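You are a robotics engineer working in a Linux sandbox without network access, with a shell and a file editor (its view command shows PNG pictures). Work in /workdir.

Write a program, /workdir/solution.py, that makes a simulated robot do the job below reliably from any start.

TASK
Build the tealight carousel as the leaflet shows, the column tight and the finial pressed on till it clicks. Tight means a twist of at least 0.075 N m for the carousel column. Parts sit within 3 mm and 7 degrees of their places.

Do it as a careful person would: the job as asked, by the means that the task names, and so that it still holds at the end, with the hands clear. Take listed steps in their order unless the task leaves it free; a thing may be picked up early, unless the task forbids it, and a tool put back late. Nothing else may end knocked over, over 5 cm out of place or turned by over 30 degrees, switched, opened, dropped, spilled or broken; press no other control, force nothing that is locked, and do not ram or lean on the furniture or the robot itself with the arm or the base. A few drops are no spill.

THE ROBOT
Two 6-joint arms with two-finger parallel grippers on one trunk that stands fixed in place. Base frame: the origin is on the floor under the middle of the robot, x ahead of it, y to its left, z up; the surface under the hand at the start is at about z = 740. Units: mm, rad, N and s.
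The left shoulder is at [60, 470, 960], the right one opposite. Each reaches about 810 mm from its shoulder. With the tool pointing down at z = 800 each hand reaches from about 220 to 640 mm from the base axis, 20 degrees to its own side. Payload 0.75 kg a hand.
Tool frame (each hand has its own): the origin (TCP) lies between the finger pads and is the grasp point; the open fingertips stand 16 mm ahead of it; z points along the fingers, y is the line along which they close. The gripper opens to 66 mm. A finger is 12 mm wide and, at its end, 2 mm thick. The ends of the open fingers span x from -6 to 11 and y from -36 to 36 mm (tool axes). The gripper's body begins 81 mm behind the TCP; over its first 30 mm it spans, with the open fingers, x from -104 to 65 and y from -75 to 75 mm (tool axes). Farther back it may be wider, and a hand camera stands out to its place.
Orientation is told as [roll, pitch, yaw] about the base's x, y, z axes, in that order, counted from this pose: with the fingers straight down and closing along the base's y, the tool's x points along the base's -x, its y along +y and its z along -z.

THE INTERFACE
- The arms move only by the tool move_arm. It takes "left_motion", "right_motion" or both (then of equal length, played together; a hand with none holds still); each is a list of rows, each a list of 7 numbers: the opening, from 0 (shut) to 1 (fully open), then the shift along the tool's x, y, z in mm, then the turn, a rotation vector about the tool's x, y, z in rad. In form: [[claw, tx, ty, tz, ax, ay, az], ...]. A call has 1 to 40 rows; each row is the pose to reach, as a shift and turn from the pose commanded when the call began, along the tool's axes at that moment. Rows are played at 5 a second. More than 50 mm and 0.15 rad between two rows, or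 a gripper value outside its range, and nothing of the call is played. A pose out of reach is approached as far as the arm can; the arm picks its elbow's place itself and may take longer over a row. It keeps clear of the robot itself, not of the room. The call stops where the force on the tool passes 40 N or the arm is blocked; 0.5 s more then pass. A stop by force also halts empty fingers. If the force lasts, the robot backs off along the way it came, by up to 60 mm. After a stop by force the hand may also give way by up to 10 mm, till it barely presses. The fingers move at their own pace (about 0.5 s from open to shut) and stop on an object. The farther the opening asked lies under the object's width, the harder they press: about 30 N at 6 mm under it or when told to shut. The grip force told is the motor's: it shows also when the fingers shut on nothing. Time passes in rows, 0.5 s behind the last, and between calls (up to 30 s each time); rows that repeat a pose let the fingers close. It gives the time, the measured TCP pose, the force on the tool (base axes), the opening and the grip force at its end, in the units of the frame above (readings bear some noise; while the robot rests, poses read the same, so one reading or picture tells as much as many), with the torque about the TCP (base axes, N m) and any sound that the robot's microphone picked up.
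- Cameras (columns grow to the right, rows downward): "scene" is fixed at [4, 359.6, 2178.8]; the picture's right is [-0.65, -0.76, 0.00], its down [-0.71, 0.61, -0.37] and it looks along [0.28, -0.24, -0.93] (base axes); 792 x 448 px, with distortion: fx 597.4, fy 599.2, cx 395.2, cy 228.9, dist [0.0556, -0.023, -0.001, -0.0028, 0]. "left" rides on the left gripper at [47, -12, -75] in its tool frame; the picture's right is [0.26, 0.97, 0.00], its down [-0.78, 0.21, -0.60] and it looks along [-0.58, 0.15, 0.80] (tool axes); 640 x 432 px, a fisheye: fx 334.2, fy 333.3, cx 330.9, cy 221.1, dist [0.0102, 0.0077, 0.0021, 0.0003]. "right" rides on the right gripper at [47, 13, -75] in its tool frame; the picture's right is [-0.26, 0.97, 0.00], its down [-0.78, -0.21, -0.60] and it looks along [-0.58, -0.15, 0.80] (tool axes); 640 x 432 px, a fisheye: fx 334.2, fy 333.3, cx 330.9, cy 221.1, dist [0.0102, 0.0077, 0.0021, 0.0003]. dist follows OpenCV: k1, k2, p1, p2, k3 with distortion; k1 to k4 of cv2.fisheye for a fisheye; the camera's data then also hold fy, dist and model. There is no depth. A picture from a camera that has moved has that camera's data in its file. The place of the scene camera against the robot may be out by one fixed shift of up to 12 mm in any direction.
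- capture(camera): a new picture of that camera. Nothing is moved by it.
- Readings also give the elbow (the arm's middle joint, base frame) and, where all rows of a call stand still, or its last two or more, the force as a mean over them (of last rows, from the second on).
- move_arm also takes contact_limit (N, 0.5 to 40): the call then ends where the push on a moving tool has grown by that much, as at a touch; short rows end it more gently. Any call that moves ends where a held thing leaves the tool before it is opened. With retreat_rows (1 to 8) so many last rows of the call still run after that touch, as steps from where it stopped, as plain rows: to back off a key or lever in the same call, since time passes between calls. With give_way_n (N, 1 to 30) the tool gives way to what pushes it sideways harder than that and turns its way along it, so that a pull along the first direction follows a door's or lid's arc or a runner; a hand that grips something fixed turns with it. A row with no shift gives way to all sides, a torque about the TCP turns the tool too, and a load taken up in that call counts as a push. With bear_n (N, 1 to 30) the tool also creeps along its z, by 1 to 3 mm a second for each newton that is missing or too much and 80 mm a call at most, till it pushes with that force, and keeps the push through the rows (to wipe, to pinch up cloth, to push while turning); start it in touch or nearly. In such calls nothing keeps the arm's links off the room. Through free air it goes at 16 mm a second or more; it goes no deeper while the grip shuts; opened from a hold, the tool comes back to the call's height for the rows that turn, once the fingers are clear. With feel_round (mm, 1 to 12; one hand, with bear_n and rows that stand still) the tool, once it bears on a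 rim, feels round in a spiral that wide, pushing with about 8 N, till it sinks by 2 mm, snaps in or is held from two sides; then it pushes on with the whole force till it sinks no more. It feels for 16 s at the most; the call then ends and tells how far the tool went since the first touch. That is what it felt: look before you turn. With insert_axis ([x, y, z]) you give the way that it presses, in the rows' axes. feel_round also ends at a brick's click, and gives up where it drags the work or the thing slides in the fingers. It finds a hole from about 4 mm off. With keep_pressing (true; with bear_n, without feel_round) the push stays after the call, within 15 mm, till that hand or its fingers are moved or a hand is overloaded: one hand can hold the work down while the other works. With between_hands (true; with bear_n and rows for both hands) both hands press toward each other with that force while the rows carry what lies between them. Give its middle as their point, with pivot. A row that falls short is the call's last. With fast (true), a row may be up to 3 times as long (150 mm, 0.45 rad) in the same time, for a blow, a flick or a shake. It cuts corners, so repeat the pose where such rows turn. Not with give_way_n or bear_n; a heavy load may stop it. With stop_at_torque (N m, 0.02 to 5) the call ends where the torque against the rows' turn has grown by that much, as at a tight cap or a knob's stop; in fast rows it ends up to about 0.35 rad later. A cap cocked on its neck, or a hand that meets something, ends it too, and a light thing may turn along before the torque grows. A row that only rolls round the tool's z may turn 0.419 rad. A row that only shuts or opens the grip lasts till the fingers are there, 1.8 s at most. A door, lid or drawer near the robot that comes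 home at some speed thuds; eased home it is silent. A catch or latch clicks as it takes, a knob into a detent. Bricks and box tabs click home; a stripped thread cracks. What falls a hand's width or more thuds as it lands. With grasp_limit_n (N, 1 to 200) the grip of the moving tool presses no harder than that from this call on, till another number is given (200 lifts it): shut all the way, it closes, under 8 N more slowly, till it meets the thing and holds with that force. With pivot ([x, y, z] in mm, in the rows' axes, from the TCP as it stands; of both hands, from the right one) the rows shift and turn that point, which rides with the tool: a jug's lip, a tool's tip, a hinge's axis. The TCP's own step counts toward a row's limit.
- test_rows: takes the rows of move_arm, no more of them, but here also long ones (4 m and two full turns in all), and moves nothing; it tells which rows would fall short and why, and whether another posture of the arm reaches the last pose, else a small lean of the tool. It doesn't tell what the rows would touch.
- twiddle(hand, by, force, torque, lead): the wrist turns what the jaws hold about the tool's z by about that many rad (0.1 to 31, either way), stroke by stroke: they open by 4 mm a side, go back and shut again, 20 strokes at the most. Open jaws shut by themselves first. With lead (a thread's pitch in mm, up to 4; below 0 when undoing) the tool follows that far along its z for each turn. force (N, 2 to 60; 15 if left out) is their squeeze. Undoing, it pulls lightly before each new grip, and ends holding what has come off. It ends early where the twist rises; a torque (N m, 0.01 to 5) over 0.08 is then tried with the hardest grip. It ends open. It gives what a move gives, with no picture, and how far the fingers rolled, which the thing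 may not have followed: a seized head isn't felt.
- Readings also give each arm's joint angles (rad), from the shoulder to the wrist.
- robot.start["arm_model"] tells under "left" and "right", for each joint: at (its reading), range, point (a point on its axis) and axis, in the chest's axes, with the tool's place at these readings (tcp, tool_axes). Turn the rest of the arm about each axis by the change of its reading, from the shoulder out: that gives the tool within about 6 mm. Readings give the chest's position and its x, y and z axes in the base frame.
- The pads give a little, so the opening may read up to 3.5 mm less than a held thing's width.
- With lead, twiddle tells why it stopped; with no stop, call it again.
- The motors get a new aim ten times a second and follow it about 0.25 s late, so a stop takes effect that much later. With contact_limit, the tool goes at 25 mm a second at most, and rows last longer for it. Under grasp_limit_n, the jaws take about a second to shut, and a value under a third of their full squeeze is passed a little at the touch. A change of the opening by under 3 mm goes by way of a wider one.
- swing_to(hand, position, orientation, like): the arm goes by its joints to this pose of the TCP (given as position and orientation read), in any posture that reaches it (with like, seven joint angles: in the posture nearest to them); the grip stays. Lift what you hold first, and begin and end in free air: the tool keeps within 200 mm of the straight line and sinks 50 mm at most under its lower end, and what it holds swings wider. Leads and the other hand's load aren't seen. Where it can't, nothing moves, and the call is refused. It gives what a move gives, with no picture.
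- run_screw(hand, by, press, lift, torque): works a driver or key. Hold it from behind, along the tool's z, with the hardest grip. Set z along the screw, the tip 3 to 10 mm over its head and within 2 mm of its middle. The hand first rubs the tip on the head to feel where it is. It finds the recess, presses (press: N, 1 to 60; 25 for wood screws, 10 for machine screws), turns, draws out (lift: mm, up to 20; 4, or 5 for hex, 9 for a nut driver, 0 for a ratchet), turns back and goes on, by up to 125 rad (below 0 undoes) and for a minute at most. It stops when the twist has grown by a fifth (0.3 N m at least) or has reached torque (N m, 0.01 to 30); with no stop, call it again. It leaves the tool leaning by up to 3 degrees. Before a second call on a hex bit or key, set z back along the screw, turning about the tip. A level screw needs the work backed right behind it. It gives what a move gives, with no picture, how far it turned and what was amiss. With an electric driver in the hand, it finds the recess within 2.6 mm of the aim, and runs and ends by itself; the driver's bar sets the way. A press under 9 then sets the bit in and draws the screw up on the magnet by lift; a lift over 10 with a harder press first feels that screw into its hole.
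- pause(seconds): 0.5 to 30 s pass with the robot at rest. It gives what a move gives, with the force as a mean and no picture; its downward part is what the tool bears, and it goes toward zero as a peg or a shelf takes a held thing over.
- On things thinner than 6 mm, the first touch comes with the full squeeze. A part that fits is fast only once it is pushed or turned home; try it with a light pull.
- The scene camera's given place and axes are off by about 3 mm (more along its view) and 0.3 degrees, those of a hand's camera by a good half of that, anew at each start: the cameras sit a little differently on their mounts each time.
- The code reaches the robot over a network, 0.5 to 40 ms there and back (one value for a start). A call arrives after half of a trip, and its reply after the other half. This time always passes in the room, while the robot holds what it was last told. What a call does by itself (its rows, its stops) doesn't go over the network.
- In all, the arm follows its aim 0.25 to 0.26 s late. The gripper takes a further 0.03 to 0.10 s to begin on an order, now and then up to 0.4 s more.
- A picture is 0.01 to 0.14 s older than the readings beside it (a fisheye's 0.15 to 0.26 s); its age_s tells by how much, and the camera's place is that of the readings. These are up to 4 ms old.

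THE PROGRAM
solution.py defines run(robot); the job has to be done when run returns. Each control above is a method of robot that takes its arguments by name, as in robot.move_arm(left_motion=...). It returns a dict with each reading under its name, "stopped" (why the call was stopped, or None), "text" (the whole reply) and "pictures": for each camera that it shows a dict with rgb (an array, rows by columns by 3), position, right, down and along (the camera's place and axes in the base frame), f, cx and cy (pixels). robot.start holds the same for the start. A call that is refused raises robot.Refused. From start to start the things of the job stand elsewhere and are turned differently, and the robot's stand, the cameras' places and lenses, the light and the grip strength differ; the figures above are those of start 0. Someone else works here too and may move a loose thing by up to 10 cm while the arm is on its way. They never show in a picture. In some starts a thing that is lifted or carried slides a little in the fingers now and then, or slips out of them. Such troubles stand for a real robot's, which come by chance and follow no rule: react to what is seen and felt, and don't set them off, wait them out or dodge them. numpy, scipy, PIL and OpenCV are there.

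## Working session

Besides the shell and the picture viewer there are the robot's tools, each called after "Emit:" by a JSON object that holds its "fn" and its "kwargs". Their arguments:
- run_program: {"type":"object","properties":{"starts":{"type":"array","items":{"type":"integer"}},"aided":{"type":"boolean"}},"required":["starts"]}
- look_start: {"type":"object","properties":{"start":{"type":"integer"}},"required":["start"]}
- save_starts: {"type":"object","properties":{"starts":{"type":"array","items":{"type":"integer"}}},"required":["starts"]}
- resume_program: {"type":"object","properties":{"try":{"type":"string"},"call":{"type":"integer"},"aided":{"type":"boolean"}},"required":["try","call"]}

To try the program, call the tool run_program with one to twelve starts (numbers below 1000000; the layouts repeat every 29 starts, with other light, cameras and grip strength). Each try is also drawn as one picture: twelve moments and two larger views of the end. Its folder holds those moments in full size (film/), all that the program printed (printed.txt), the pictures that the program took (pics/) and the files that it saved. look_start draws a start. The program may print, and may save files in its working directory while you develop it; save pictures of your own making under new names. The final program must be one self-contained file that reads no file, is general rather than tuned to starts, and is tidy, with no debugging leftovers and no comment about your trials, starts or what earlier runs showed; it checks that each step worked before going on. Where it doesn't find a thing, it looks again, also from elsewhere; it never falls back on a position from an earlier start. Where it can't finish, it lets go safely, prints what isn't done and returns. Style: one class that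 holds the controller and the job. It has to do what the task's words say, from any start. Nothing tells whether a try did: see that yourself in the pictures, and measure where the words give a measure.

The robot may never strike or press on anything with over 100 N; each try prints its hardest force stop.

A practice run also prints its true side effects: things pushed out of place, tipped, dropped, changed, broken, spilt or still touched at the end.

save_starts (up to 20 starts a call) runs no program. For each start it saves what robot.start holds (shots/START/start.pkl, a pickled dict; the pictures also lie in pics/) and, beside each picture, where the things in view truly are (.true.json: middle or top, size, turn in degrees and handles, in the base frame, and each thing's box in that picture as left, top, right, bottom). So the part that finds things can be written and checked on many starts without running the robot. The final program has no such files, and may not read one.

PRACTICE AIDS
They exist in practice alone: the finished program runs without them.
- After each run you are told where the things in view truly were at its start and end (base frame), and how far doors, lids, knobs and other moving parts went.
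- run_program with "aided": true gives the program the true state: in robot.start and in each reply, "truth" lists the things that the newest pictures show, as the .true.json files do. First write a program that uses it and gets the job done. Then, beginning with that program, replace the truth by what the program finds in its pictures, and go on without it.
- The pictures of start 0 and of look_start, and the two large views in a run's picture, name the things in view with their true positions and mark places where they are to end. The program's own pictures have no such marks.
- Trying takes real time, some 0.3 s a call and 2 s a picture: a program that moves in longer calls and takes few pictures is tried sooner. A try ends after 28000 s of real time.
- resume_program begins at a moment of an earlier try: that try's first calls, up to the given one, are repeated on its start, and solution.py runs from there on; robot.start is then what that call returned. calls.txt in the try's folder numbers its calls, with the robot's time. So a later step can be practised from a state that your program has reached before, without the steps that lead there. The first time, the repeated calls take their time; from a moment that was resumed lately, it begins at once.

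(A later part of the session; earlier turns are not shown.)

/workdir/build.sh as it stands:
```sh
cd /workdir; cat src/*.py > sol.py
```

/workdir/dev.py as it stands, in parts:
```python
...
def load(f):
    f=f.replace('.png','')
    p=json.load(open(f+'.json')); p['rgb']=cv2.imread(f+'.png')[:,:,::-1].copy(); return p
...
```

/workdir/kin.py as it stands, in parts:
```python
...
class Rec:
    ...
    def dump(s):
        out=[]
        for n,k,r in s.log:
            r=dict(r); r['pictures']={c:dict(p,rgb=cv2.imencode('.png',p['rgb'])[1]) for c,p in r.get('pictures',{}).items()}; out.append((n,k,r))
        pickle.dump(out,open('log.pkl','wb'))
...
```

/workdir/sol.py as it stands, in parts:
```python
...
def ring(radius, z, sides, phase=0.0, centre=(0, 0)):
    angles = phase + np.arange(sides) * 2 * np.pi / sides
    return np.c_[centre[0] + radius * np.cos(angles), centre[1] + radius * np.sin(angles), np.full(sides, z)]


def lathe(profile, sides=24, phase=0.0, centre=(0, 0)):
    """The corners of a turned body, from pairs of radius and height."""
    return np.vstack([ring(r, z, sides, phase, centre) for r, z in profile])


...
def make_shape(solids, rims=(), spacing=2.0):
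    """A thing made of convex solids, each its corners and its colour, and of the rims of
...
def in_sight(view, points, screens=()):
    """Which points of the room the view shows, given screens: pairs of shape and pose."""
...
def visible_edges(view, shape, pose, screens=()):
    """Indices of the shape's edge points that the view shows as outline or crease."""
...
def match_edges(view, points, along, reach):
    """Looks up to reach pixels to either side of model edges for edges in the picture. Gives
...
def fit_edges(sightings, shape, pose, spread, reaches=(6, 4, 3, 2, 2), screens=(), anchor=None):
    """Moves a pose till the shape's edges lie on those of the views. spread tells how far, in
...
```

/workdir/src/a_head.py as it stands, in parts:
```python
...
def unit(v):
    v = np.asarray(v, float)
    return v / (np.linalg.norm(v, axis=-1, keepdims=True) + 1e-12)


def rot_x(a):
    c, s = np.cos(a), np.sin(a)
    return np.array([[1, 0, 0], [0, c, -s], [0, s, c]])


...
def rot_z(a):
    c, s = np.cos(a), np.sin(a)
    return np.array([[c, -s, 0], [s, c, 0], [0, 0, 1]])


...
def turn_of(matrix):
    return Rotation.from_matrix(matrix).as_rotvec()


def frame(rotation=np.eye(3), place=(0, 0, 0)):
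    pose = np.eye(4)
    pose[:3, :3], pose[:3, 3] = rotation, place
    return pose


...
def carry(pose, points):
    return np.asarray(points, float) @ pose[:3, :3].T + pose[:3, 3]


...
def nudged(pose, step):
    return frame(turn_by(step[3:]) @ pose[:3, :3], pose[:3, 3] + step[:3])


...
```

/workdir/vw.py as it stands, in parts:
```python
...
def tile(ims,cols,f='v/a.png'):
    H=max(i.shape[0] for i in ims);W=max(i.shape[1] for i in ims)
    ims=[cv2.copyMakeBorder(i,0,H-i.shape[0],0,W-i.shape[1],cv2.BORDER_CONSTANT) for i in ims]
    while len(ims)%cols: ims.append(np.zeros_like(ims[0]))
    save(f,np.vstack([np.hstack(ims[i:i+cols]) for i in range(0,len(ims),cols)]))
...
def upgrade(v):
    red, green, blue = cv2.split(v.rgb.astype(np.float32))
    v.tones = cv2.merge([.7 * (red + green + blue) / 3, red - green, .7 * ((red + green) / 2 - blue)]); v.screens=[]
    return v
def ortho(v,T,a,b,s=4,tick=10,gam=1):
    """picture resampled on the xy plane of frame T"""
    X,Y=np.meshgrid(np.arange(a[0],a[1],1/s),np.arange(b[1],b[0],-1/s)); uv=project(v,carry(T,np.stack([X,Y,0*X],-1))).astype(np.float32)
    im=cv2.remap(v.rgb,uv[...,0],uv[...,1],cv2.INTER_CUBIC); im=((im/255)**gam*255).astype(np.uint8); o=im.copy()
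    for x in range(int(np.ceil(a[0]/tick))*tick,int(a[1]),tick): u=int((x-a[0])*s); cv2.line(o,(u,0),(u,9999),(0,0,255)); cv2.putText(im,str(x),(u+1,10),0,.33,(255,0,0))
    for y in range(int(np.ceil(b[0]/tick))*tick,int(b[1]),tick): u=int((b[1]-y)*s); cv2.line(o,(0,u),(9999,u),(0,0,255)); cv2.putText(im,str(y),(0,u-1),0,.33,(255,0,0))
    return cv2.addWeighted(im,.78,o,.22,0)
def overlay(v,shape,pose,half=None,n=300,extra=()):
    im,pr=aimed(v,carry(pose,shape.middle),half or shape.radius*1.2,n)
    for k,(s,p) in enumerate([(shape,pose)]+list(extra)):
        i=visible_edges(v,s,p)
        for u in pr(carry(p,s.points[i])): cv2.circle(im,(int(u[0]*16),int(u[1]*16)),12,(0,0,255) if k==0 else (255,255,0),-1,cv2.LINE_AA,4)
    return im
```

```bash
cd /workdir && cat kin.py vw.py solution.py; ls runs
```

```text
import numpy as np, pickle, time, cv2
from scipy.spatial.transform import Rotation as Rot
DOWN=np.diag([-1.,1,-1])
SIGN={'left':np.array([-1,1,1,-1,1,-1.]),'right':np.ones(6)}
SHOULDER={'left':np.array([60,470,960.]),'right':np.array([60,-470,960.])}
LO=np.array([-3.05,-1.81,0.035,-3.05,-1.83,-3.05]); HI=np.array([3.05,1.22,3.10,3.05,2.19,3.05])
def rx(a): c,s=np.cos(a),np.sin(a); return np.array([[1,0,0],[0,c,-s],[0,s,c]])
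def ry(a): c,s=np.cos(a),np.sin(a); return np.array([[c,0,s],[0,1,0],[-s,0,c]])
def rz(a): c,s=np.cos(a),np.sin(a); return np.array([[c,-s,0],[s,c,0],[0,0,1]])
def frame(R=np.eye(3),p=(0,0,0)):
    T=np.eye(4); T[:3,:3]=R; T[:3,3]=p; return T
def pose(r,h): return frame(Rot.from_euler('xyz',r[h+'_orientation']).as_matrix()@DOWN,r[h+'_position'])
def mk(p,rpy): return frame(Rot.from_euler('xyz',rpy).as_matrix()@DOWN,p)
def joints(r,h): return np.delete(r[h+'_joint angles'],2)*SIGN[h]
L3=199.7
def chain(h,q):
    R1=rz(q[0]); R2=R1@ry(q[1]); R3=R2@ry(q[2]); R4=R3@rz(q[3]); R5=R4@ry(q[4]); R6=R5@rz(q[5])
    s=SHOULDER[h]; e=s+R2@[60,0,300]; w=e+R3[:,2]*300; t=w+R6[:,2]*L3
    return frame(R6,t),np.array([s,s,e,e,w,w]),np.array([R1[:,2],R2[:,1],R3[:,1],R4[:,2],R5[:,1],R6[:,2]])
def fk(h,q): return chain(h,q)[0]
def jac(h,q):
    T,P,A=chain(h,q); return np.vstack([np.cross(A,T[:3,3]-P).T,A.T])
def ik(h,T,flip=False):
    w=T[:3,3]-T[:3,2]*L3-SHOULDER[h]; r=np.hypot(w[0],w[1]); d=np.linalg.norm(w); a=np.hypot(60,300); b=300.; off=np.arctan2(60,300)
    c=(d*d-a*a-b*b)/(2*a*b)
    if abs(c)>1: return None
    e=np.arccos(c); q1=np.arctan2(w[1],w[0]); q2=np.arctan2(r,w[2])-np.arctan2(b*np.sin(e),a+b*c)-off; q3=e+off
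    M=(rz(q1)@ry(q2+q3)).T@T[:3,:3]; s=-1 if flip else 1
    return np.array([q1,q2,q3,np.arctan2(s*M[1,2],s*M[0,2]),s*np.arccos(np.clip(M[2,2],-1,1)),np.arctan2(s*M[2,1],-s*M[2,0])])
def ok(q): return q is not None and np.all(q>LO+.1) and np.all(q<HI-.1) and q[2]>.45
class Rec:
    def __init__(s,robot): s.r=robot; s.log=[('start',{},robot.start)]; s.start=robot.start; s.Refused=robot.Refused; s.note=None
    def __getattr__(s,n):
        def f(**k):
            r=getattr(s.r,n)(**k); s.log.append((n,dict(k,note=s.note),r)); return r
        return f
    def dump(s):
        out=[]
        for n,k,r in s.log:
            r=dict(r); r['pictures']={c:dict(p,rgb=cv2.imencode('.png',p['rgb'])[1]) for c,p in r.get('pictures',{}).items()}; out.append((n,k,r))
        pickle.dump(out,open('log.pkl','wb'))
def readlog(d):
    L=pickle.load(open(d+'/log.pkl','rb'))
    for n,k,r in L:
        for p in r['pictures'].values(): p['rgb']=cv2.imdecode(p['rgb'],1)
    return L
class Simple:
    def __init__(s,robot): s.robot=robot; s.r=robot.start; s.cmd={h:pose(s.r,h) for h in SIGN}; s.g={h:1.0 for h in SIGN}
    def swing(s,h,T):
        s.robot.note={h:T}
        s.r=s.robot.swing_to(hand=h,position=T[:3,3].tolist(),orientation=Rot.from_matrix(T[:3,:3]@DOWN).as_euler('xyz').tolist()); s.cmd[h]=T; return s.r
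    def goq(s,qs,hold=0,step=30,**kw):
        paths={}; n=1
        for h,q in qs.items():
            q0=ik(h,s.cmd[h]); P=[fk(h,q0+(q-q0)*t) for t in np.linspace(0,1,11)]
            d=max(max(np.linalg.norm(a[:3,3]-b[:3,3])/step,Rot.from_matrix(a[:3,:3].T@b[:3,:3]).magnitude()/.13) for a,b in zip(P,P[1:]))
            n=max(n,int(np.ceil(d*10))); paths[h]=(q0,q)
        return s.play({h:[fk(h,a+(b-a)*(i+1)/n) for i in range(n)]+[fk(h,b)]*hold for h,(a,b) in paths.items()},**kw)
    def play(s,paths,**kw):
        n=len(next(iter(paths.values())))
        for i in range(0,n,20):
            arg={}
            for h,P in paths.items():
                I=np.linalg.inv(s.cmd[h]); arg[h+'_motion']=[[s.g[h],*map(float,(I@T)[:3,3]),*map(float,Rot.from_matrix((I@T)[:3,:3]).as_rotvec())] for T in P[i:i+20]]; s.cmd[h]=P[i:i+20][-1]
            s.robot.note=dict(s.cmd)
            s.r=s.robot.move_arm(**arg,**kw)
            if s.r['stopped']: print('STOPPED',s.r['stopped'])
        return s.r
from sol import *
import pickle
np.set_printoptions(precision=2,suppress=True,linewidth=170)
def save(f,rgb): cv2.imwrite(f,np.ascontiguousarray(rgb[:,:,::-1]))
def tile(ims,cols,f='v/a.png'):
    H=max(i.shape[0] for i in ims);W=max(i.shape[1] for i in ims)
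    ims=[cv2.copyMakeBorder(i,0,H-i.shape[0],0,W-i.shape[1],cv2.BORDER_CONSTANT) for i in ims]
    while len(ims)%cols: ims.append(np.zeros_like(ims[0]))
    save(f,np.vstack([np.hstack(ims[i:i+cols]) for i in range(0,len(ims),cols)]))
def aimed(v,P,half,n=300):
    """pinhole view aimed at P, upright; returns image and a projector"""
    P=np.array(P,float); c=v.pose[:3,3]; z=unit(P-c); x=np.cross(z,UP); x=unit(x) if np.linalg.norm(x)>.05 else -v.pose[:3,0]; y=np.cross(z,x); d=np.linalg.norm(P-c)
    g=(np.arange(n)-(n-1)/2)*2*half/n; G=P+g[None,:,None]*x+g[:,None,None]*y
    uv=project(v,G).astype(np.float32); im=cv2.remap(v.rgb,uv[...,0],uv[...,1],cv2.INTER_CUBIC)
    def pr(X):
        X=np.asarray(X,float)-c; s=d/(X@z); return np.stack([X@x*s,X@y*s],-1)*n/2/half+(n-1)/2
    return im,pr
def upgrade(v):
    red, green, blue = cv2.split(v.rgb.astype(np.float32))
    v.tones = cv2.merge([.7 * (red + green + blue) / 3, red - green, .7 * ((red + green) / 2 - blue)]); v.screens=[]
    return v
def ortho(v,T,a,b,s=4,tick=10,gam=1):
    """picture resampled on the xy plane of frame T"""
    X,Y=np.meshgrid(np.arange(a[0],a[1],1/s),np.arange(b[1],b[0],-1/s)); uv=project(v,carry(T,np.stack([X,Y,0*X],-1))).astype(np.float32)
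    im=cv2.remap(v.rgb,uv[...,0],uv[...,1],cv2.INTER_CUBIC); im=((im/255)**gam*255).astype(np.uint8); o=im.copy()
    for x in range(int(np.ceil(a[0]/tick))*tick,int(a[1]),tick): u=int((x-a[0])*s); cv2.line(o,(u,0),(u,9999),(0,0,255)); cv2.putText(im,str(x),(u+1,10),0,.33,(255,0,0))
    for y in range(int(np.ceil(b[0]/tick))*tick,int(b[1]),tick): u=int((b[1]-y)*s); cv2.line(o,(0,u),(9999,u),(0,0,255)); cv2.putText(im,str(y),(0,u-1),0,.33,(255,0,0))
    return cv2.addWeighted(im,.78,o,.22,0)
def overlay(v,shape,pose,half=None,n=300,extra=()):
    im,pr=aimed(v,carry(pose,shape.middle),half or shape.radius*1.2,n)
    for k,(s,p) in enumerate([(shape,pose)]+list(extra)):
        i=visible_edges(v,s,p)
        for u in pr(carry(p,s.points[i])): cv2.circle(im,(int(u[0]*16),int(u[1]*16)),12,(0,0,255) if k==0 else (255,255,0),-1,cv2.LINE_AA,4)
    return im
import sys; sys.path.insert(0,'/workdir')
from sol import *
from kin import Rec
import pickle
np.set_printoptions(precision=2,suppress=True,linewidth=170)
def run(robot):
    robot=Rec(robot); b=CarouselBuilder(robot); V=[]
    b.mat=np.array([454.,0])
    def look(h,tag):
        v=b.look(h); v.tag=tag; V.append(v); print(len(V)-1,tag,h,v.on_grid,getattr(v,'surprise',0).__round__(1),getattr(v,'miss',np.zeros(6))*[1,1,1,57,57,57]); return v
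    def go(h,T):
        q=b.joints_for(h,T); up=b.tool(h); 
        p=[]
        if up[2,3]<900: up[2,3]=900; p+=b.line(h,up) or []
        U=T.copy(); U[2,3]=max(900,T[2,3]); qu=b.joints_for(h,U)
        if qu is not None: p.append(qu)
        b.follow(h,p+[q],hold=1); 
    try:
        for h in HANDS:
            look(h,'start'); b.swing(h,b.joints_for(h,frame(DOWN,[330,300*SIDE[h],980]))); look(h,'park')
        def orbit(h,tag,P,zmin,n=6,tilts=(0,.35)):
            P=np.array(P,float); C=[]
            for yaw in np.arange(-2.9,2.9,.2):
              for k,(tilt,ahead) in enumerate(((0,0),(0,60),(.45,20),(.8,0))):
                R=rot_z(yaw)@DOWN@rot_y(-tilt); T=frame(R,P-R@[-ahead,0,30]); T[2,3]=max(T[2,3],zmin)
                q=b.joints_for(h,T)
                if q is None or q[2]<.5 or abs(q[5])>2.7 or abs(q[3])>1.3 or q[4]<.25 or q[4]>2.05: continue
                if carry(T,[[-104,75,-90],[-104,-75,-90],[65,75,-90],[65,-75,-90]])[:,0].max()>690 and abs(T[1,3])<290: continue
                if carry(T,[[-104,75,-81],[-104,-75,-81],[65,75,-81],[65,-75,-81]])[:,2].min()<810: continue
                C.append((q,T,unit((T@MOUNT[h])[:3,3]-P)))
            S=[max(C,key=lambda c:c[2][2])] if C else []
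            while len(S)<min(n,len(C)): S.append(max(C,key=lambda c:min(np.linalg.norm(c[2]-s[2]) for s in S)))
            for q,T,_ in sorted(S,key=lambda c:c[0][5]): go(h,T); look(h,tag)
        for tag,P,z in (('hub',(564,-160,758),812),('tulip',(305,-220,767),815),('tea',(322,-122,756),805),('vane88',(456,-175,762),815),('vane27',(517,-369,752),800),('base',(509,-19,764),815)):
            orbit('right',tag,P,z)
        rng=np.random.default_rng(0)
        go('right',frame(DOWN,[380,-150,860]))
        for i in range(12):
            T=frame(DOWN,np.array([380,-150,860])+rng.normal(0,[2,2,2][i%3]*(1+4*(i%2)),3)); t=robot.log[-1][2].get('time_s'); n=len(robot.log)
            ok=b.settle('right',T,.4); e=difference(T,b.tool('right')); v=look('right','settle'); print('   settle',ok,len(robot.log)-n-1,e[:3],difference(T,v.tool)[:3],b.arms['right'].trim*1000)
        for w in (50,30,10,0,66): b.set_claw('right',w); look('right','claw')
        go('right',frame(DOWN,[300,-300,980]))
        for tag,P,z in (('deck',(293,264,761),812),('vane0',(405,255,769),815),('finial',(417,315,758),812),('vane34',(370,420,747),805),('column',(574,150,800),905)):
            orbit('left',tag,P,z)
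        for w in (50,30,10,0,66): b.set_claw('left',w); look('left','claw')
        go('left',frame(DOWN,[350,200,980]))
        # each hand seen by the other
        for h in ('right',):
            o=OTHER[h]
            R=rot_z(np.pi/2*SIDE[h])@DOWN@rot_y(-.7); go(o,frame(R,[380,-70*SIDE[h],930]))
            for yaw in (-2.4,-1.57,-.8,0,.8,1.57,2.2):
                T=frame(rot_z(yaw)@DOWN,[380,110*SIDE[h],900]); q=b.joints_for(h,T)
                if abs(q[5])>2.9: continue
                go(h,T); w=look(h,'self'); v=look(o,'grip'); v.other=w.tool
            for wd in (20,): b.set_claw(h,wd); v=look(o,'grip'); v.other=w.tool
    finally:
        robot.dump(); pickle.dump(V,open('views.pkl','wb'))
002_start1
004_start0
005_start0
005_start12
005_start5
005_start8
006_start0
007_start0
```

View /workdir/start0/pics/000_scene.png

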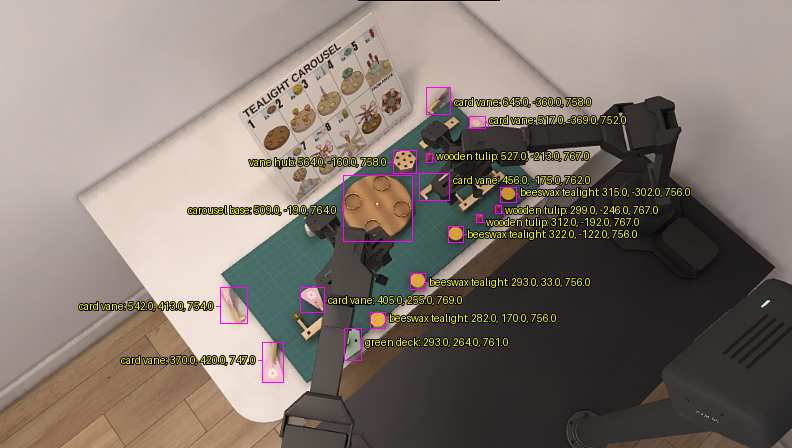

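```bash
cd /workdir && ls shots/0 shots/0/pics && cat shots/0/pics/*scene.true.json | python3 -c "
import json,sys
d=json.load(sys.stdin)
print(type(d))
for t in (d if isinstance(d,list) else d.get('things',d)): print(t)
"
```

```text
shots/0:
pics
start.pkl

shots/0/pics:
000_left.json
000_left.png
000_left.true.json
000_right.json
000_right.png
000_right.true.json
000_scene.json
000_scene.png
000_scene.true.json
<class 'dict'>
{'name': 'beeswax tealight', 'centre': [293.0, 33.0, 756.0], 'size': [38.0, 38.0, 17.0], 'yaw': 152.0, 'tilt': 0, 'foot_top_z': [748.0, 765.0], 'box': [410, 273, 425, 289]}
{'name': 'beeswax tealight', 'centre': [282.0, 170.0, 756.0], 'size': [38.0, 38.0, 17.0], 'yaw': 135.0, 'tilt': 0, 'foot_top_z': [748.0, 765.0], 'box': [370, 312, 385, 328]}
{'name': 'beeswax tealight', 'centre': [322.0, -122.0, 756.0], 'size': [38.0, 38.0, 17.0], 'yaw': -161.0, 'tilt': 0, 'foot_top_z': [748.0, 765.0], 'box': [448, 226, 463, 242]}
{'name': 'beeswax tealight', 'centre': [315.0, -302.0, 756.0], 'size': [38.0, 38.0, 17.0], 'yaw': -165.0, 'tilt': 0, 'foot_top_z': [748.0, 765.0], 'box': [500, 187, 516, 202]}
{'name': 'carousel base', 'centre': [509.0, -19.0, 764.0], 'size': [180.0, 180.0, 33.0], 'yaw': 175.0, 'tilt': 0, 'foot_top_z': [748.0, 781.0], 'box': [343, 175, 412, 241]}
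{'name': 'green deck', 'centre': [293.0, 264.0, 761.0], 'size': [74.0, 85.0, 26.0], 'yaw': -4.0, 'tilt': 0, 'foot_top_z': [748.0, 774.0], 'box': [344, 328, 361, 360]}
{'name': 'wooden tulip', 'centre': [527.0, -213.0, 767.0], 'size': [15.0, 15.0, 39.0], 'yaw': -109.0, 'tilt': 0, 'foot_top_z': [748.0, 787.0], 'box': [426, 153, 432, 162]}
{'name': 'wooden tulip', 'centre': [299.0, -246.0, 767.0], 'size': [15.0, 15.0, 39.0], 'yaw': 76.0, 'tilt': 0, 'foot_top_z': [748.0, 787.0], 'box': [495, 205, 501, 213]}
{'name': 'wooden tulip', 'centre': [312.0, -192.0, 767.0], 'size': [15.0, 15.0, 39.0], 'yaw': -148.0, 'tilt': 0, 'foot_top_z': [748.0, 787.0], 'box': [476, 214, 482, 222]}
{'name': 'vane hub', 'centre': [564.0, -160.0, 758.0], 'size': [54.0, 62.0, 20.0], 'yaw': -90.0, 'tilt': 0, 'foot_top_z': [748.0, 768.0], 'box': [393, 150, 416, 173]}
{'name': 'card vane', 'centre': [370.0, 420.0, 747.0], 'size': [91.0, 45.0, 33.0], 'yaw': 138.0, 'tilt': 34, 'foot_top_z': [712.0, 782.0], 'box': [262, 342, 283, 382]}
{'name': 'card vane', 'centre': [405.0, 255.0, 769.0], 'size': [91.0, 45.0, 33.0], 'yaw': 0.0, 'tilt': 0, 'foot_top_z': [752.0, 785.0], 'box': [300, 287, 324, 312]}
{'name': 'card vane', 'centre': [542.0, 413.0, 754.0], 'size': [91.0, 45.0, 33.0], 'yaw': -13.0, 'tilt': 88, 'foot_top_z': [721.0, 786.0], 'box': [220, 287, 247, 323]}
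{'name': 'card vane', 'centre': [456.0, -175.0, 762.0], 'size': [91.0, 45.0, 33.0], 'yaw': -95.0, 'tilt': 88, 'foot_top_z': [729.0, 794.0], 'box': [419, 173, 449, 200]}
{'name': 'card vane', 'centre': [645.0, -360.0, 758.0], 'size': [91.0, 45.0, 33.0], 'yaw': -86.0, 'tilt': 110, 'foot_top_z': [721.0, 795.0], 'box': [426, 87, 450, 114]}
{'name': 'card vane', 'centre': [517.0, -369.0, 752.0], 'size': [91.0, 45.0, 33.0], 'yaw': -67.0, 'tilt': 27, 'foot_top_z': [716.0, 788.0], 'box': [469, 116, 485, 128]}
```

```bash
cd /workdir && ls pics v runs/007_start0 runs/007_start0/pics | head -60; cat > t1.py <<'E'
from vw import *
V=pickle.load(open('views0.pkl','rb'))
print([(i,v.tag,v.hand[0]) for i,v in enumerate(V)])
E
python3 t1.py
```

```text
pics:

runs/007_start0:
calls.txt
film
film.png
log.pkl
pics
printed.txt
solution.py
views.pkl

runs/007_start0/pics:
000_left.json
000_left.png
000_right.json
000_right.png
000_scene.json
000_scene.png
001_left.json
001_left.png
003_left.json
003_left.png
004_right.json
004_right.png
006_right.json
006_right.png
009_right.json
009_right.png
011_right.json
011_right.png
014_right.json
014_right.png
016_right.json
016_right.png
019_right.json
019_right.png
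022_right.json
022_right.png
027_right.json
027_right.png
030_right.json
030_right.png
032_right.json
032_right.png
035_right.json
035_right.png
037_right.json
037_right.png
040_right.json
040_right.png
046_right.json
046_right.png
048_right.json
048_right.png
051_right.json
051_right.png
054_right.json
054_right.png
056_right.json
[(0, 'start', 'l'), (1, 'park', 'l'), (2, 'start', 'r'), (3, 'park', 'r'), (4, 'hub', 'r'), (5, 'hub', 'r'), (6, 'hub', 'r'), (7, 'hub', 'r'), (8, 'hub', 'r'), (9, 'hub', 'r'), (10, 'tulip', 'r'), (11, 'tulip', 'r'), (12, 'tulip', 'r'), (13, 'tulip', 'r'), (14, 'tulip', 'r'), (15, 'tulip', 'r'), (16, 'tea', 'r'), (17, 'tea', 'r'), (18, 'tea', 'r'), (19, 'tea', 'r'), (20, 'tea', 'r'), (21, 'tea', 'r'), (22, 'vane88', 'r'), (23, 'vane88', 'r'), (24, 'vane88', 'r'), (25, 'vane88', 'r'), (26, 'vane88', 'r'), (27, 'vane88', 'r'), (28, 'vane27', 'r'), (29, 'vane27', 'r'), (30, 'vane27', 'r'), (31, 'vane27', 'r'), (32, 'vane27', 'r'), (33, 'vane27', 'r'), (34, 'base', 'r'), (35, 'base', 'r'), (36, 'base', 'r'), (37, 'base', 'r'), (38, 'base', 'r'), (39, 'base', 'r'), (40, 'settle', 'r'), (41, 'settle', 'r'), (42, 'settle', 'r'), (43, 'settle', 'r'), (44, 'settle', 'r'), (45, 'settle', 'r'), (46, 'settle', 'r'), (47, 'settle', 'r'), (48, 'settle', 'r'), (49, 'settle', 'r'), (50, 'settle', 'r'), (51, 'settle', 'r'), (52, 'claw', 'r'), (53, 'claw', 'r'), (54, 'claw', 'r'), (55, 'claw', 'r'), (56, 'claw', 'r'), (57, 'deck', 'l'), (58, 'deck', 'l'), (59, 'deck', 'l'), (60, 'deck', 'l'), (61, 'deck', 'l'), (62, 'deck', 'l'), (63, 'vane0', 'l'), (64, 'vane0', 'l'), (65, 'vane0', 'l'), (66, 'vane0', 'l'), (67, 'vane0', 'l'), (68, 'vane0', 'l'), (69, 'finial', 'l'), (70, 'finial', 'l'), (71, 'finial', 'l'), (72, 'finial', 'l'), (73, 'finial', 'l'), (74, 'finial',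 'l'), (75, 'vane34', 'l'), (76, 'vane34', 'l'), (77, 'vane34', 'l'), (78, 'vane34', 'l'), (79, 'vane34', 'l'), (80, 'vane34', 'l'), (81, 'column', 'l'), (82, 'column', 'l'), (83, 'column', 'l'), (84, 'column', 'l'), (85, 'column', 'l'), (86, 'column', 'l'), (87, 'claw', 'l'), (88, 'claw', 'l'), (89, 'claw', 'l'), (90, 'claw', 'l'), (91, 'claw', 'l'), (92, 'self', 'r'), (93, 'grip', 'l'), (94, 'self', 'r'), (95, 'grip', 'l'), (96, 'self', 'r'), (97, 'grip', 'l'), (98, 'self', 'r'), (99, 'grip', 'l'), (100, 'self', 'r'), (101, 'grip', 'l'), (102, 'self', 'r'), (103, 'grip', 'l'), (104, 'grip', 'l')]
```

```bash
cd /workdir && cat > t1.py <<'E'
from vw import *
V=pickle.load(open('views0.pkl','rb'))
tile([V[i].rgb for i in (34,35,36,37,38,39)],3)
E
python3 t1.py
```

```text
(no output)
```

View /workdir/v/a.png

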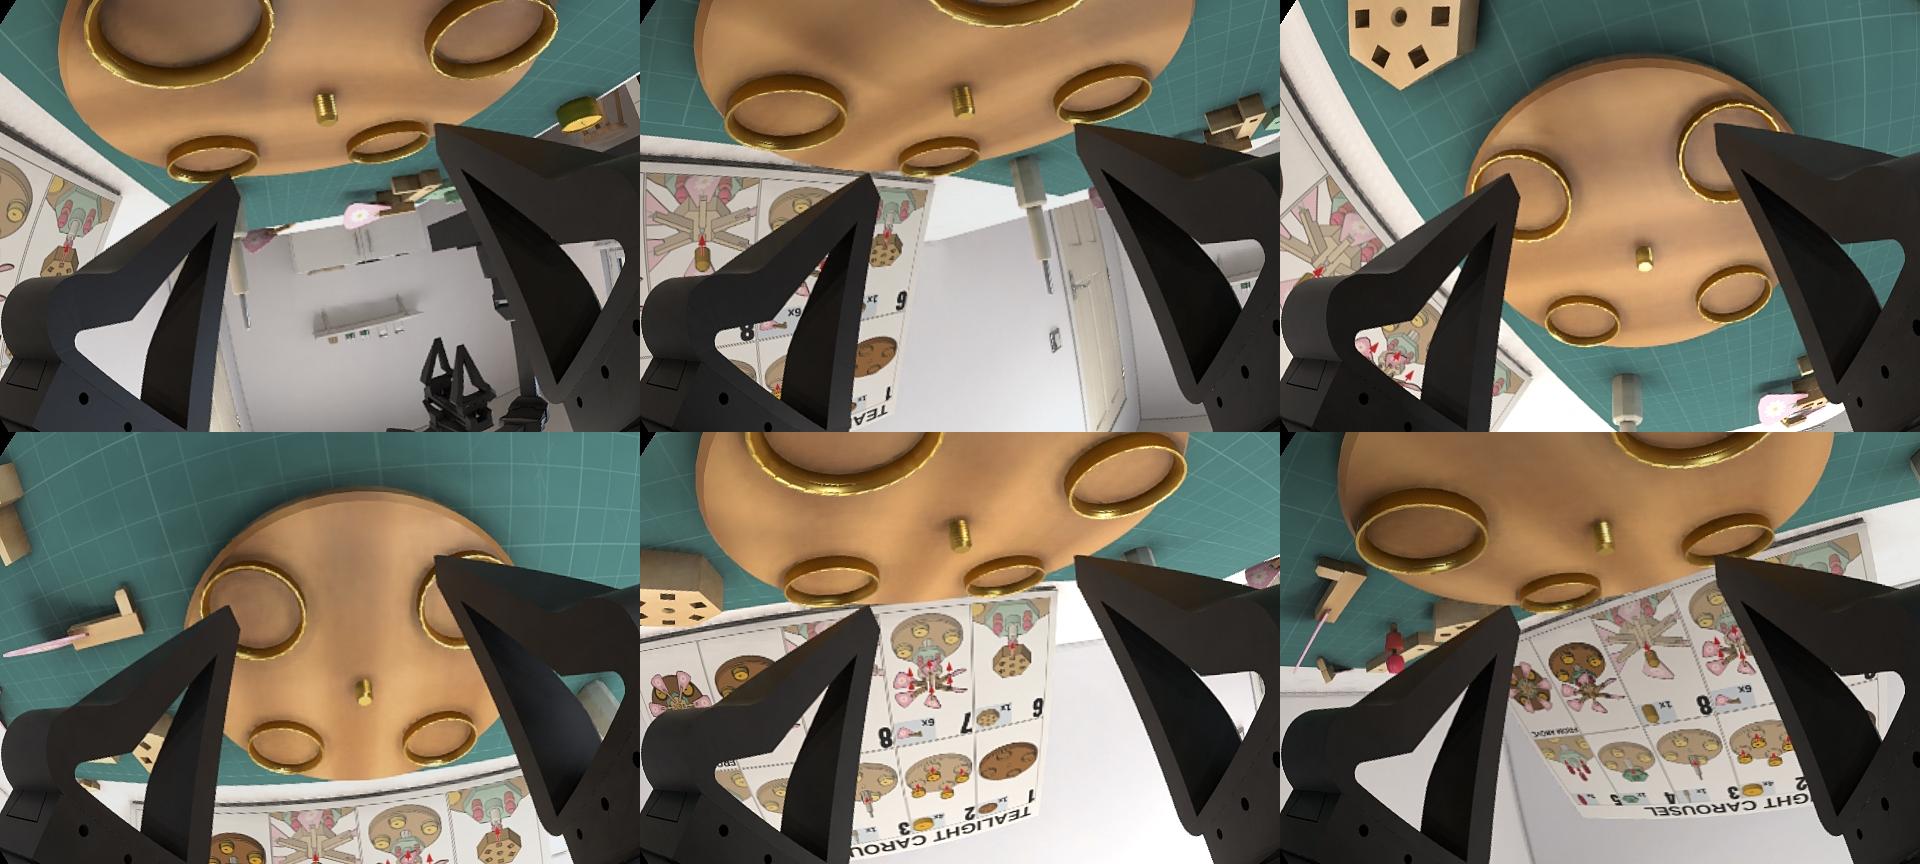

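```bash
cd /workdir && sh build.sh && cat > shp.py <<'E'
from vw import *
from scipy.optimize import least_squares
V=[upgrade(v) for v in pickle.load(open('views0.pkl','rb'))]
def tag(*t): return [v for v in V if v.tag in t and v.on_grid]
def hexa(af,z0,z1,n=6,phase=None):
    r=af/2/np.cos(np.pi/n); ph=np.pi/n if phase is None else phase
    return lathe([(r,z0),(r,z1)],n,ph)
def square(c,a,yaw,z):
    return carry(frame(rot_z(yaw),[*c,z]),[[a/2,a/2,0],[-a/2,a/2,0],[-a/2,-a/2,0],[a/2,-a/2,0]])
def fit(build,p0,views,pose,spread,reaches=(5,3,2,2,2),names=None,free=None,prior=1.5):
    """joint fit of shape parameters and pose: numeric derivative of edge points"""
    p=np.array(p0,float)
    free=np.arange(len(p)) if free is None else np.array(free)
    for reach in reaches:
        s=build(p); D=[]
        # derivative: nearest point correspondence under small change
        from scipy.spatial import cKDTree
        for k in free:
            pp=p.copy(); pp[k]+=.01; s2=build(pp)
            t=cKDTree(s2.points); d,j=t.query(s.points)
            dd=(s2.points[j]-s.points); dd-=s.along*(dd*s.along).sum(1)[:,None]; dd[np.linalg.norm(dd,axis=1)>.05]=0
            D.append(dd/.01)
        rows=[]
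        for v in views:
            i=visible_edges(v,s,pose)
            if not len(i): continue
            P=carry(pose,s.points[i]); off,cl,sl=match_edges(v,P,s.along[i]@pose[:3,:3].T,reach)
            rows.append(np.c_[sl,np.cross(P-pose[:3,3],sl),np.array([((d[i]@pose[:3,:3].T)*sl).sum(1) for d in D]).T.reshape(len(i),-1),off,cl])
        R=np.vstack(rows); A,off,cl=R[:,:-2],R[:,-2],R[:,-1]
        K=np.diag(1/np.r_[spread,[prior]*len(free)]**2); st=np.zeros(A.shape[1])
        for sc in (reach,reach/2,reach/3,reach/3):
            W=A.T*cl/(1+((off-A@st)/sc)**2)**2*.5; st=np.linalg.solve(W@A+K,W@off)
        pose=nudged(pose,st[:6]); p[free]+=st[6:]
    sd=np.sqrt(np.diag(np.linalg.inv(W@A+K)))
    print('pose',pose[:3,3],np.degrees(turn_of(pose[:3,:3])),'agree %.2f'%np.mean(np.minimum(2*cl,1)*(np.abs(off-A@st)<1)),len(off))
    print('  ',' '.join('%s=%.2f(%.2f)'%((names[k] if names else k),p[k],sd[6+n]) for n,k in enumerate(free)))
    return build(p),pose,p
E
cat > t1.py <<'E'
from shp import *
import time
flat=[3,3,.01,1e-4,1e-4,.1]
def hub(p):
    af,h,r,a,b=p
    return make_shape([(hexa(af,0,h),0)],[square((r*np.cos(k*np.pi/3),r*np.sin(k*np.pi/3)),a,k*np.pi/3,h) for k in range(6)]+[ring(b/2,h,16)],1)
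s,T,p=fit(hub,[54,20,18.5,7,8.6],tag('hub'),frame(rot_z(np.radians(-90)),[564,-160,748]),flat,names='af h r a b'.split())
ims=[overlay(v,s,T) for v in tag('hub')]
def deck(p):
    af,h,bo,bh,r,a,b=p
    return make_shape([(hexa(af,0,h),0),(lathe([(bo/2,h),(bo/2,bh)]),0)],[ring(a/2,h,12,0,(r*np.cos(k*2*np.pi/3),r*np.sin(k*2*np.pi/3))) for k in range(3)]+[ring(b/2,bh,16)],1)
s,T,p=fit(deck,[74,12,24,26,27,6,15],tag('deck'),frame(rot_z(np.radians(-4)),[293,264,748]),flat,names='af h bo bh r a b'.split())
ims+=[overlay(v,s,T) for v in tag('deck')]
def tea(p):
    return make_shape([(lathe([(p[0]/2,0),(p[0]/2,p[1])],32),0)],[],1)
s,T,p=fit(tea,[38,15],tag('tea'),frame(rot_z(0),[322,-122,748]),flat)
ims+=[overlay(v,s,T) for v in tag('tea')]
tile(ims,6)
E
python3 t1.py
```

```text
pose [ 564.29 -159.82  748.01] [ -0.    -0.   -90.02] agree 0.96 3273
   af=53.87(0.03) h=19.87(0.02) r=18.99(0.03) a=7.60(0.04) b=8.01(0.11)
pose [293.6  264.23 748.01] [-0.    0.   -3.92] agree 0.91 2916
   af=73.66(0.04) h=12.00(0.04) bo=24.82(0.08) bh=26.02(0.05) r=26.96(0.06) a=6.92(0.08) b=15.17(0.09)
pose [ 322.59 -121.71  748.01] [-0.    0.    0.72] agree 0.69 1268
   0=35.98(0.06) 1=15.11(0.05)
```

View /workdir/v/a.png

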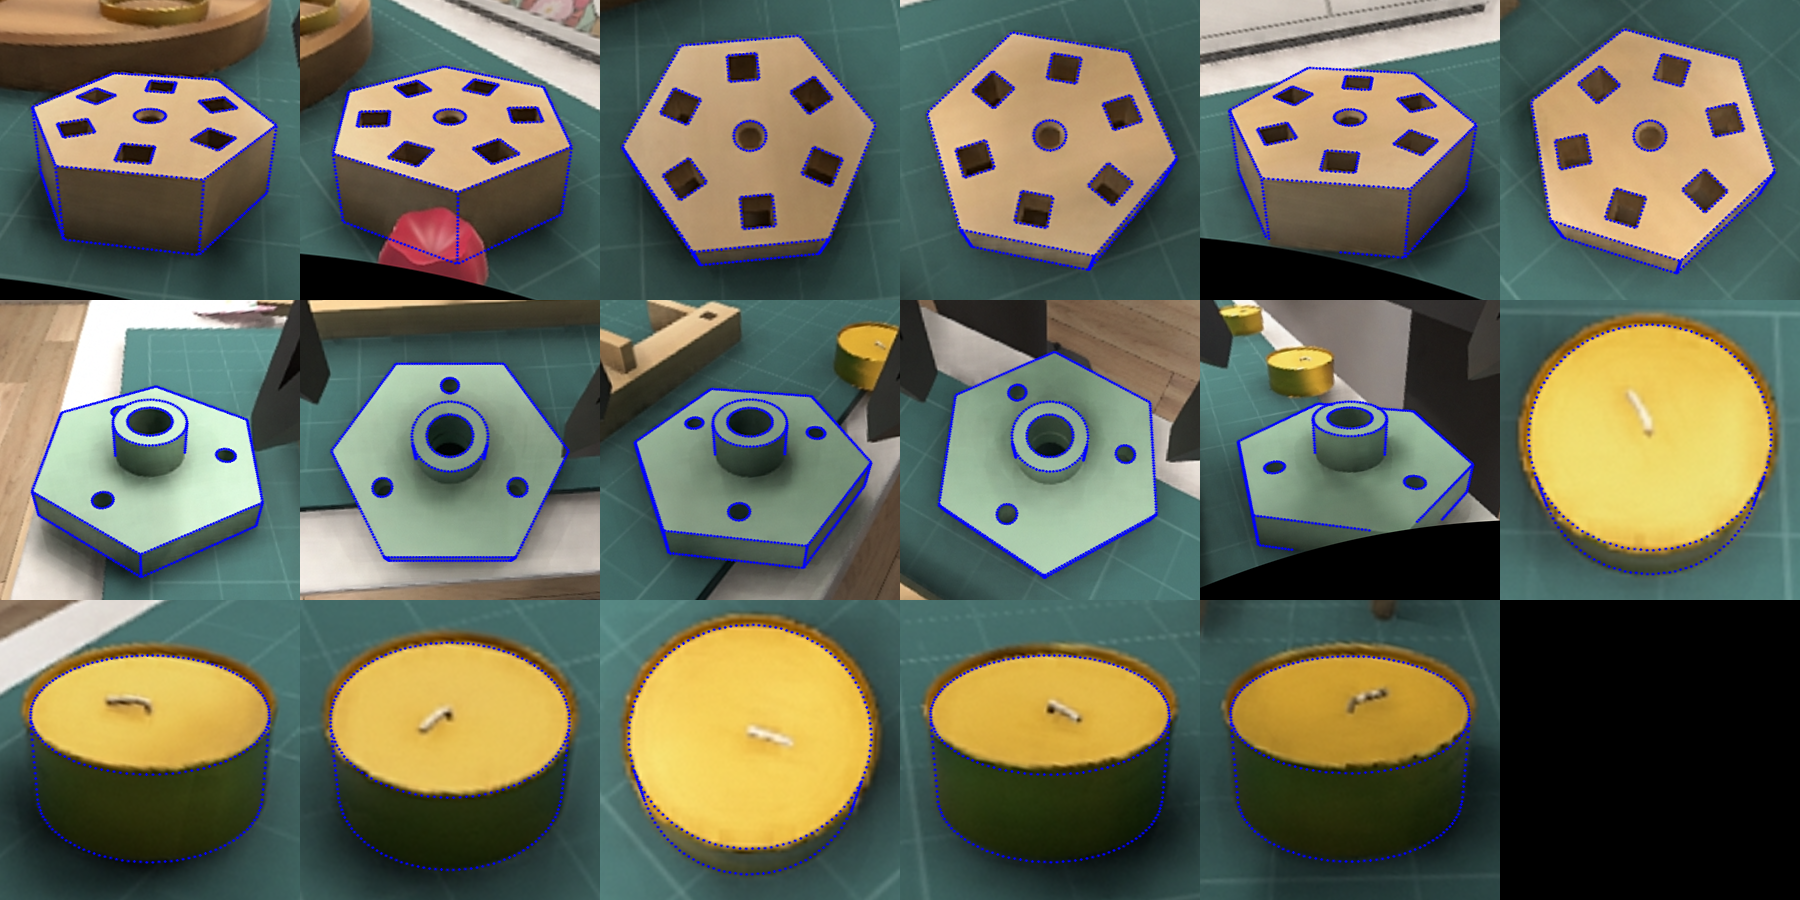

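```bash
cd /workdir && cat > t1.py <<'E'
from shp import *
flat=[3,3,.01,1e-4,1e-4,.1]
def vane(p):
    x0,x1,w,h,px0,px1,pw,ph,zb,pitch,b0,w0,b1,w1,b2,w2,b3,w3,t=p
    # origin: under side of the arm on the peg's axis
    bl=np.array([(x,s*y,z) for x,y in ((b0,w0),(b1,w1),(b2,w2),(b3,w3)) for s in (-1,1) for z in (-t/2,t/2)])
    return make_shape([(box((x0,x1),(-w/2,w/2),(0,h)),0),(box((px0,px1),(-pw/2,pw/2),(-ph,0)),0),(carry(frame(rot_x(pitch/50),[0,0,zb]),bl),1)],[],1)
names='x0 x1 w h px0 px1 pw ph zb pitch b0 w0 b1 w1 b2 w2 b3 w3 t'.split()
p0=[-4,43,6.3,12,-3,3,6,12,6,26,28,8,74,25,83,21,86.5,10,1.5]
T0=frame(np.eye(3),[405-41,255,766])
s,T,p=fit(vane,p0,tag('vane0'),T0,[.01,2,.01,.02,.02,.05],names=names,reaches=(7,5,3,2,2,2),free=[0,1,2,3,8,9,10,11,12,13,14,15,16,17,18])
ims=[overlay(v,s,T,n=450) for v in tag('vane0')]
pickle.dump(p,open('vp.pkl','wb'))
best=None
for sg in (1,-1):
    R=rot_z(np.radians(-95))@rot_x(sg*np.radians(88)); T1=frame(R,np.array([456,-175,762])+R@[-41,0,-3])
    T1,a,n=fit_edges(tag('vane88'),s,T1,[5,5,5,.2,.2,.2],(12,8,6,4,3,2)); print(sg,a,n)
    if best is None or a>best[0]: best=a,T1
s,T,p=fit(vane,p,tag('vane88'),best[1],[.01,2,.01,.02,.02,.05],names=names,reaches=(5,3,2,2,2))
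ims+=[overlay(v,s,T,n=450) for v in tag('vane88')]
tile(ims,4)
E
python3 t1.py
```

```text
pose [364.   255.2  765.99] [-0.05 -0.06 -0.02] agree 0.79 2708
   x0=-4.37(0.06) x1=42.32(0.08) w=6.72(0.06) h=12.74(0.04) zb=7.04(0.09) pitch=24.31(0.26) b0=28.40(0.10) w0=8.04(0.07) b1=74.35(0.27) w1=25.03(0.10) b2=82.51(0.17) w2=22.03(0.23) b3=86.44(0.06) w3=10.12(0.40) t=1.31(0.07)
1 0.14993981865179354 2458
-1 0.8486011902228158 2426
pose [ 457.24 -134.4   752.46] [-75.83  64.99 -82.73] agree 0.88 2446
   x0=-3.96(0.27) x1=42.63(0.26) w=6.47(0.09) h=12.82(0.05) px0=-2.65(0.28) px1=4.42(0.27) pw=6.70(0.19) ph=13.73(0.16) zb=6.97(0.06) pitch=24.51(0.26) b0=28.87(0.26) w0=7.94(0.10) b1=74.91(0.38) w1=24.95(0.13) b2=82.86(0.29) w2=21.88(0.24) b3=86.80(0.25) w3=10.16(0.48) t=1.55(0.05)
```

View /workdir/v/a.png

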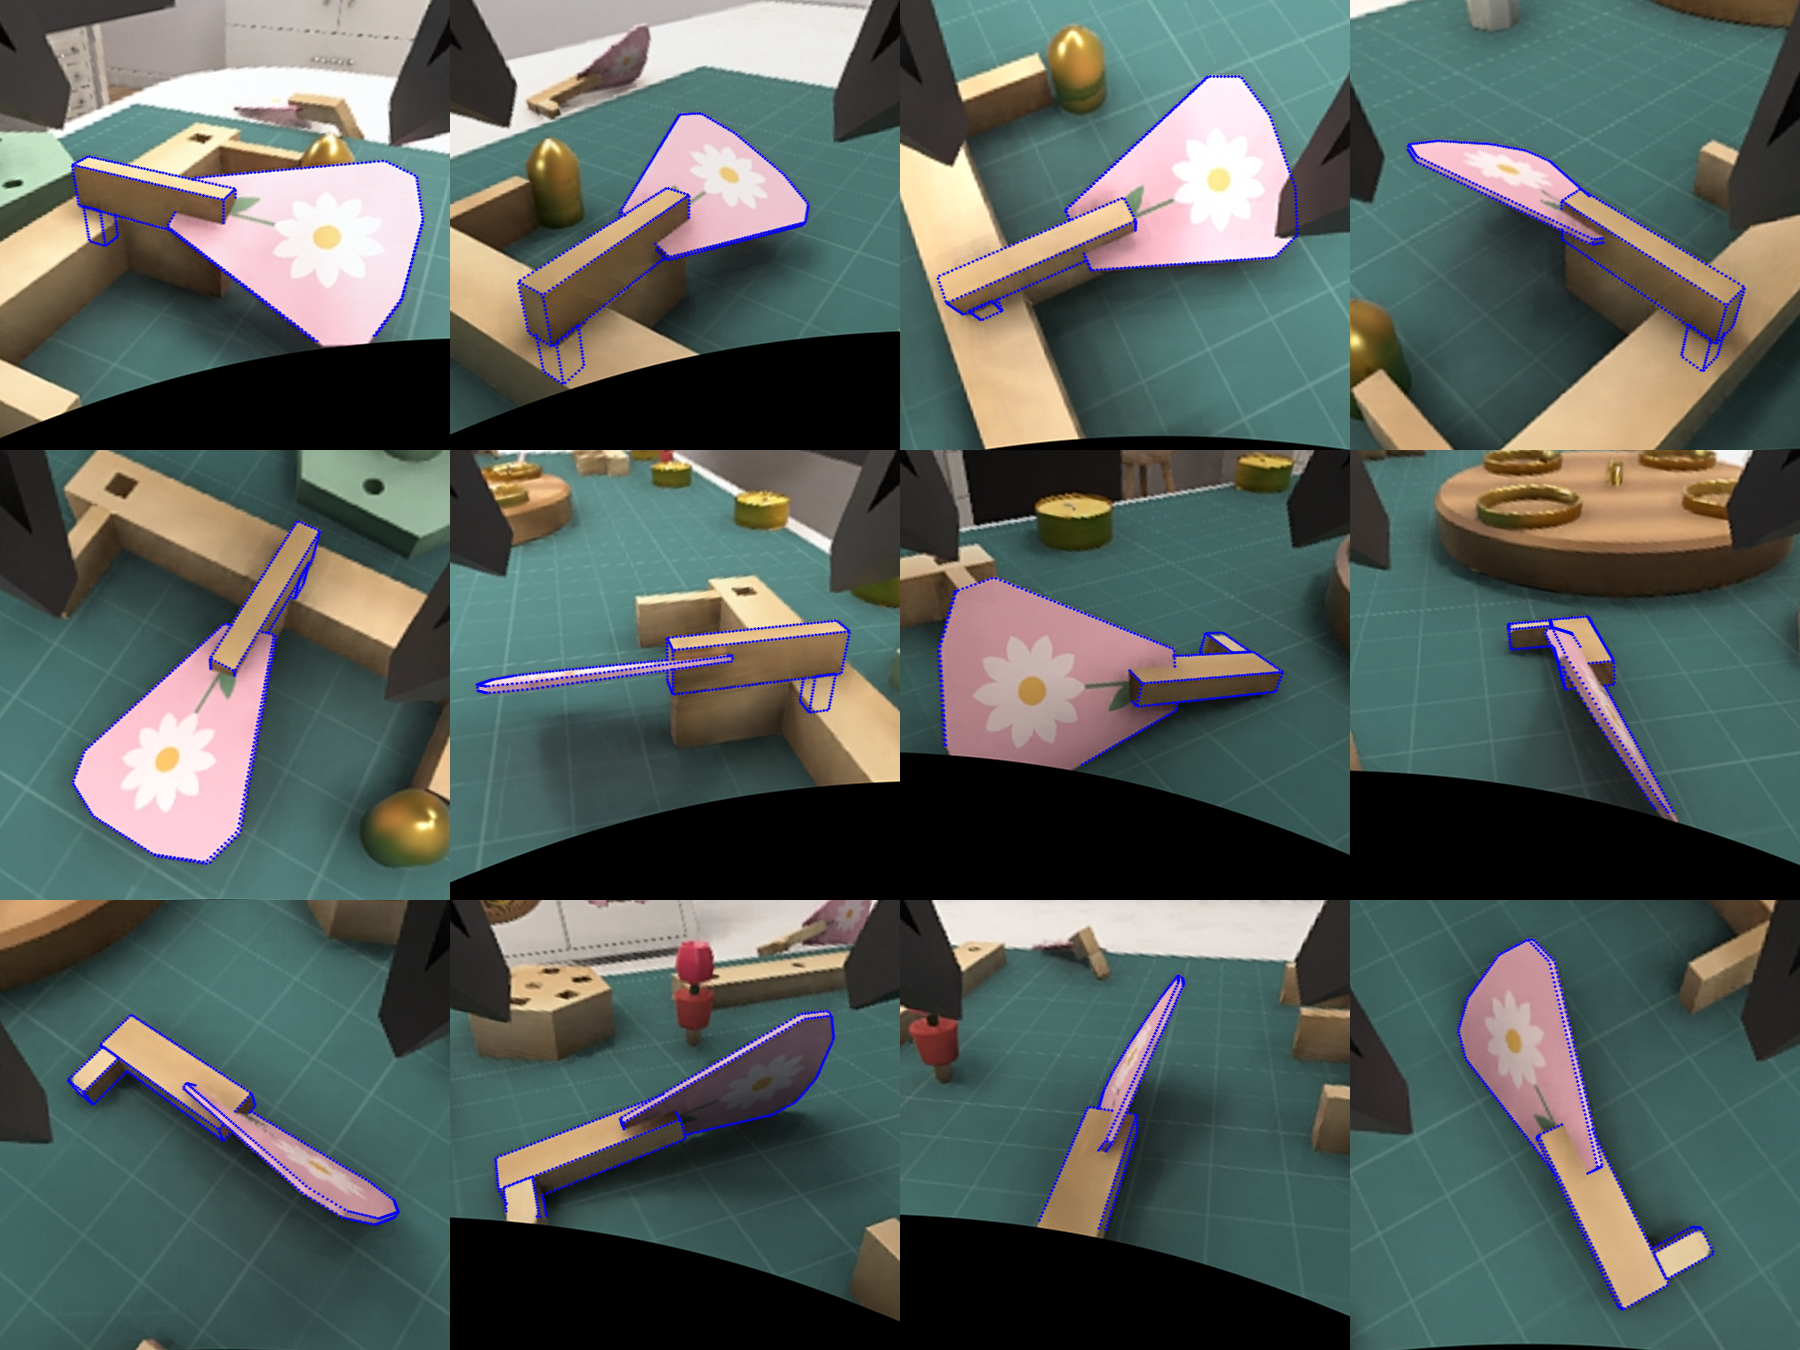

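```bash
cd /workdir && cat > t1.py <<'E'
from shp import *
def side(v,P,a,b,s=8,tick=5):
    d=v.pose[:3,3]-P; d[2]=0; d=unit(d); x=np.cross(UP,d); return ortho(v,frame(np.c_[x,UP,d],P),a,b,s,tick)
ims=[]
for t,P in (('tulip',(312.3,-192,748)),('finial',(417,315,748))):
    vs=sorted(tag(t),key=lambda v:unit(v.pose[:3,3]-P)[2])[:3]
    for v in vs: ims.append(side(v,np.array(P),(-15,15),(-5,45),10)); print(t,unit(v.pose[:3,3]-P)[2])
tile(ims,6)
P=(574,150,748)
vs=sorted(tag('column')+tag('base'),key=lambda v:unit(v.pose[:3,3]-P)[2])
tile([side(v,np.array(P),(-20,20),(-10,130),6,10) for v in vs if in_sight(v,np.array([P])+[0,0,60.])[0]][:8],8,'v/b.png')
E
python3 t1.py
```

```text
tulip 0.5885095891397635
tulip 0.6494854344163763
tulip 0.6524460743964791
finial 0.6073040480655261
finial 0.6122745265287299
finial 0.6177771107348013
```

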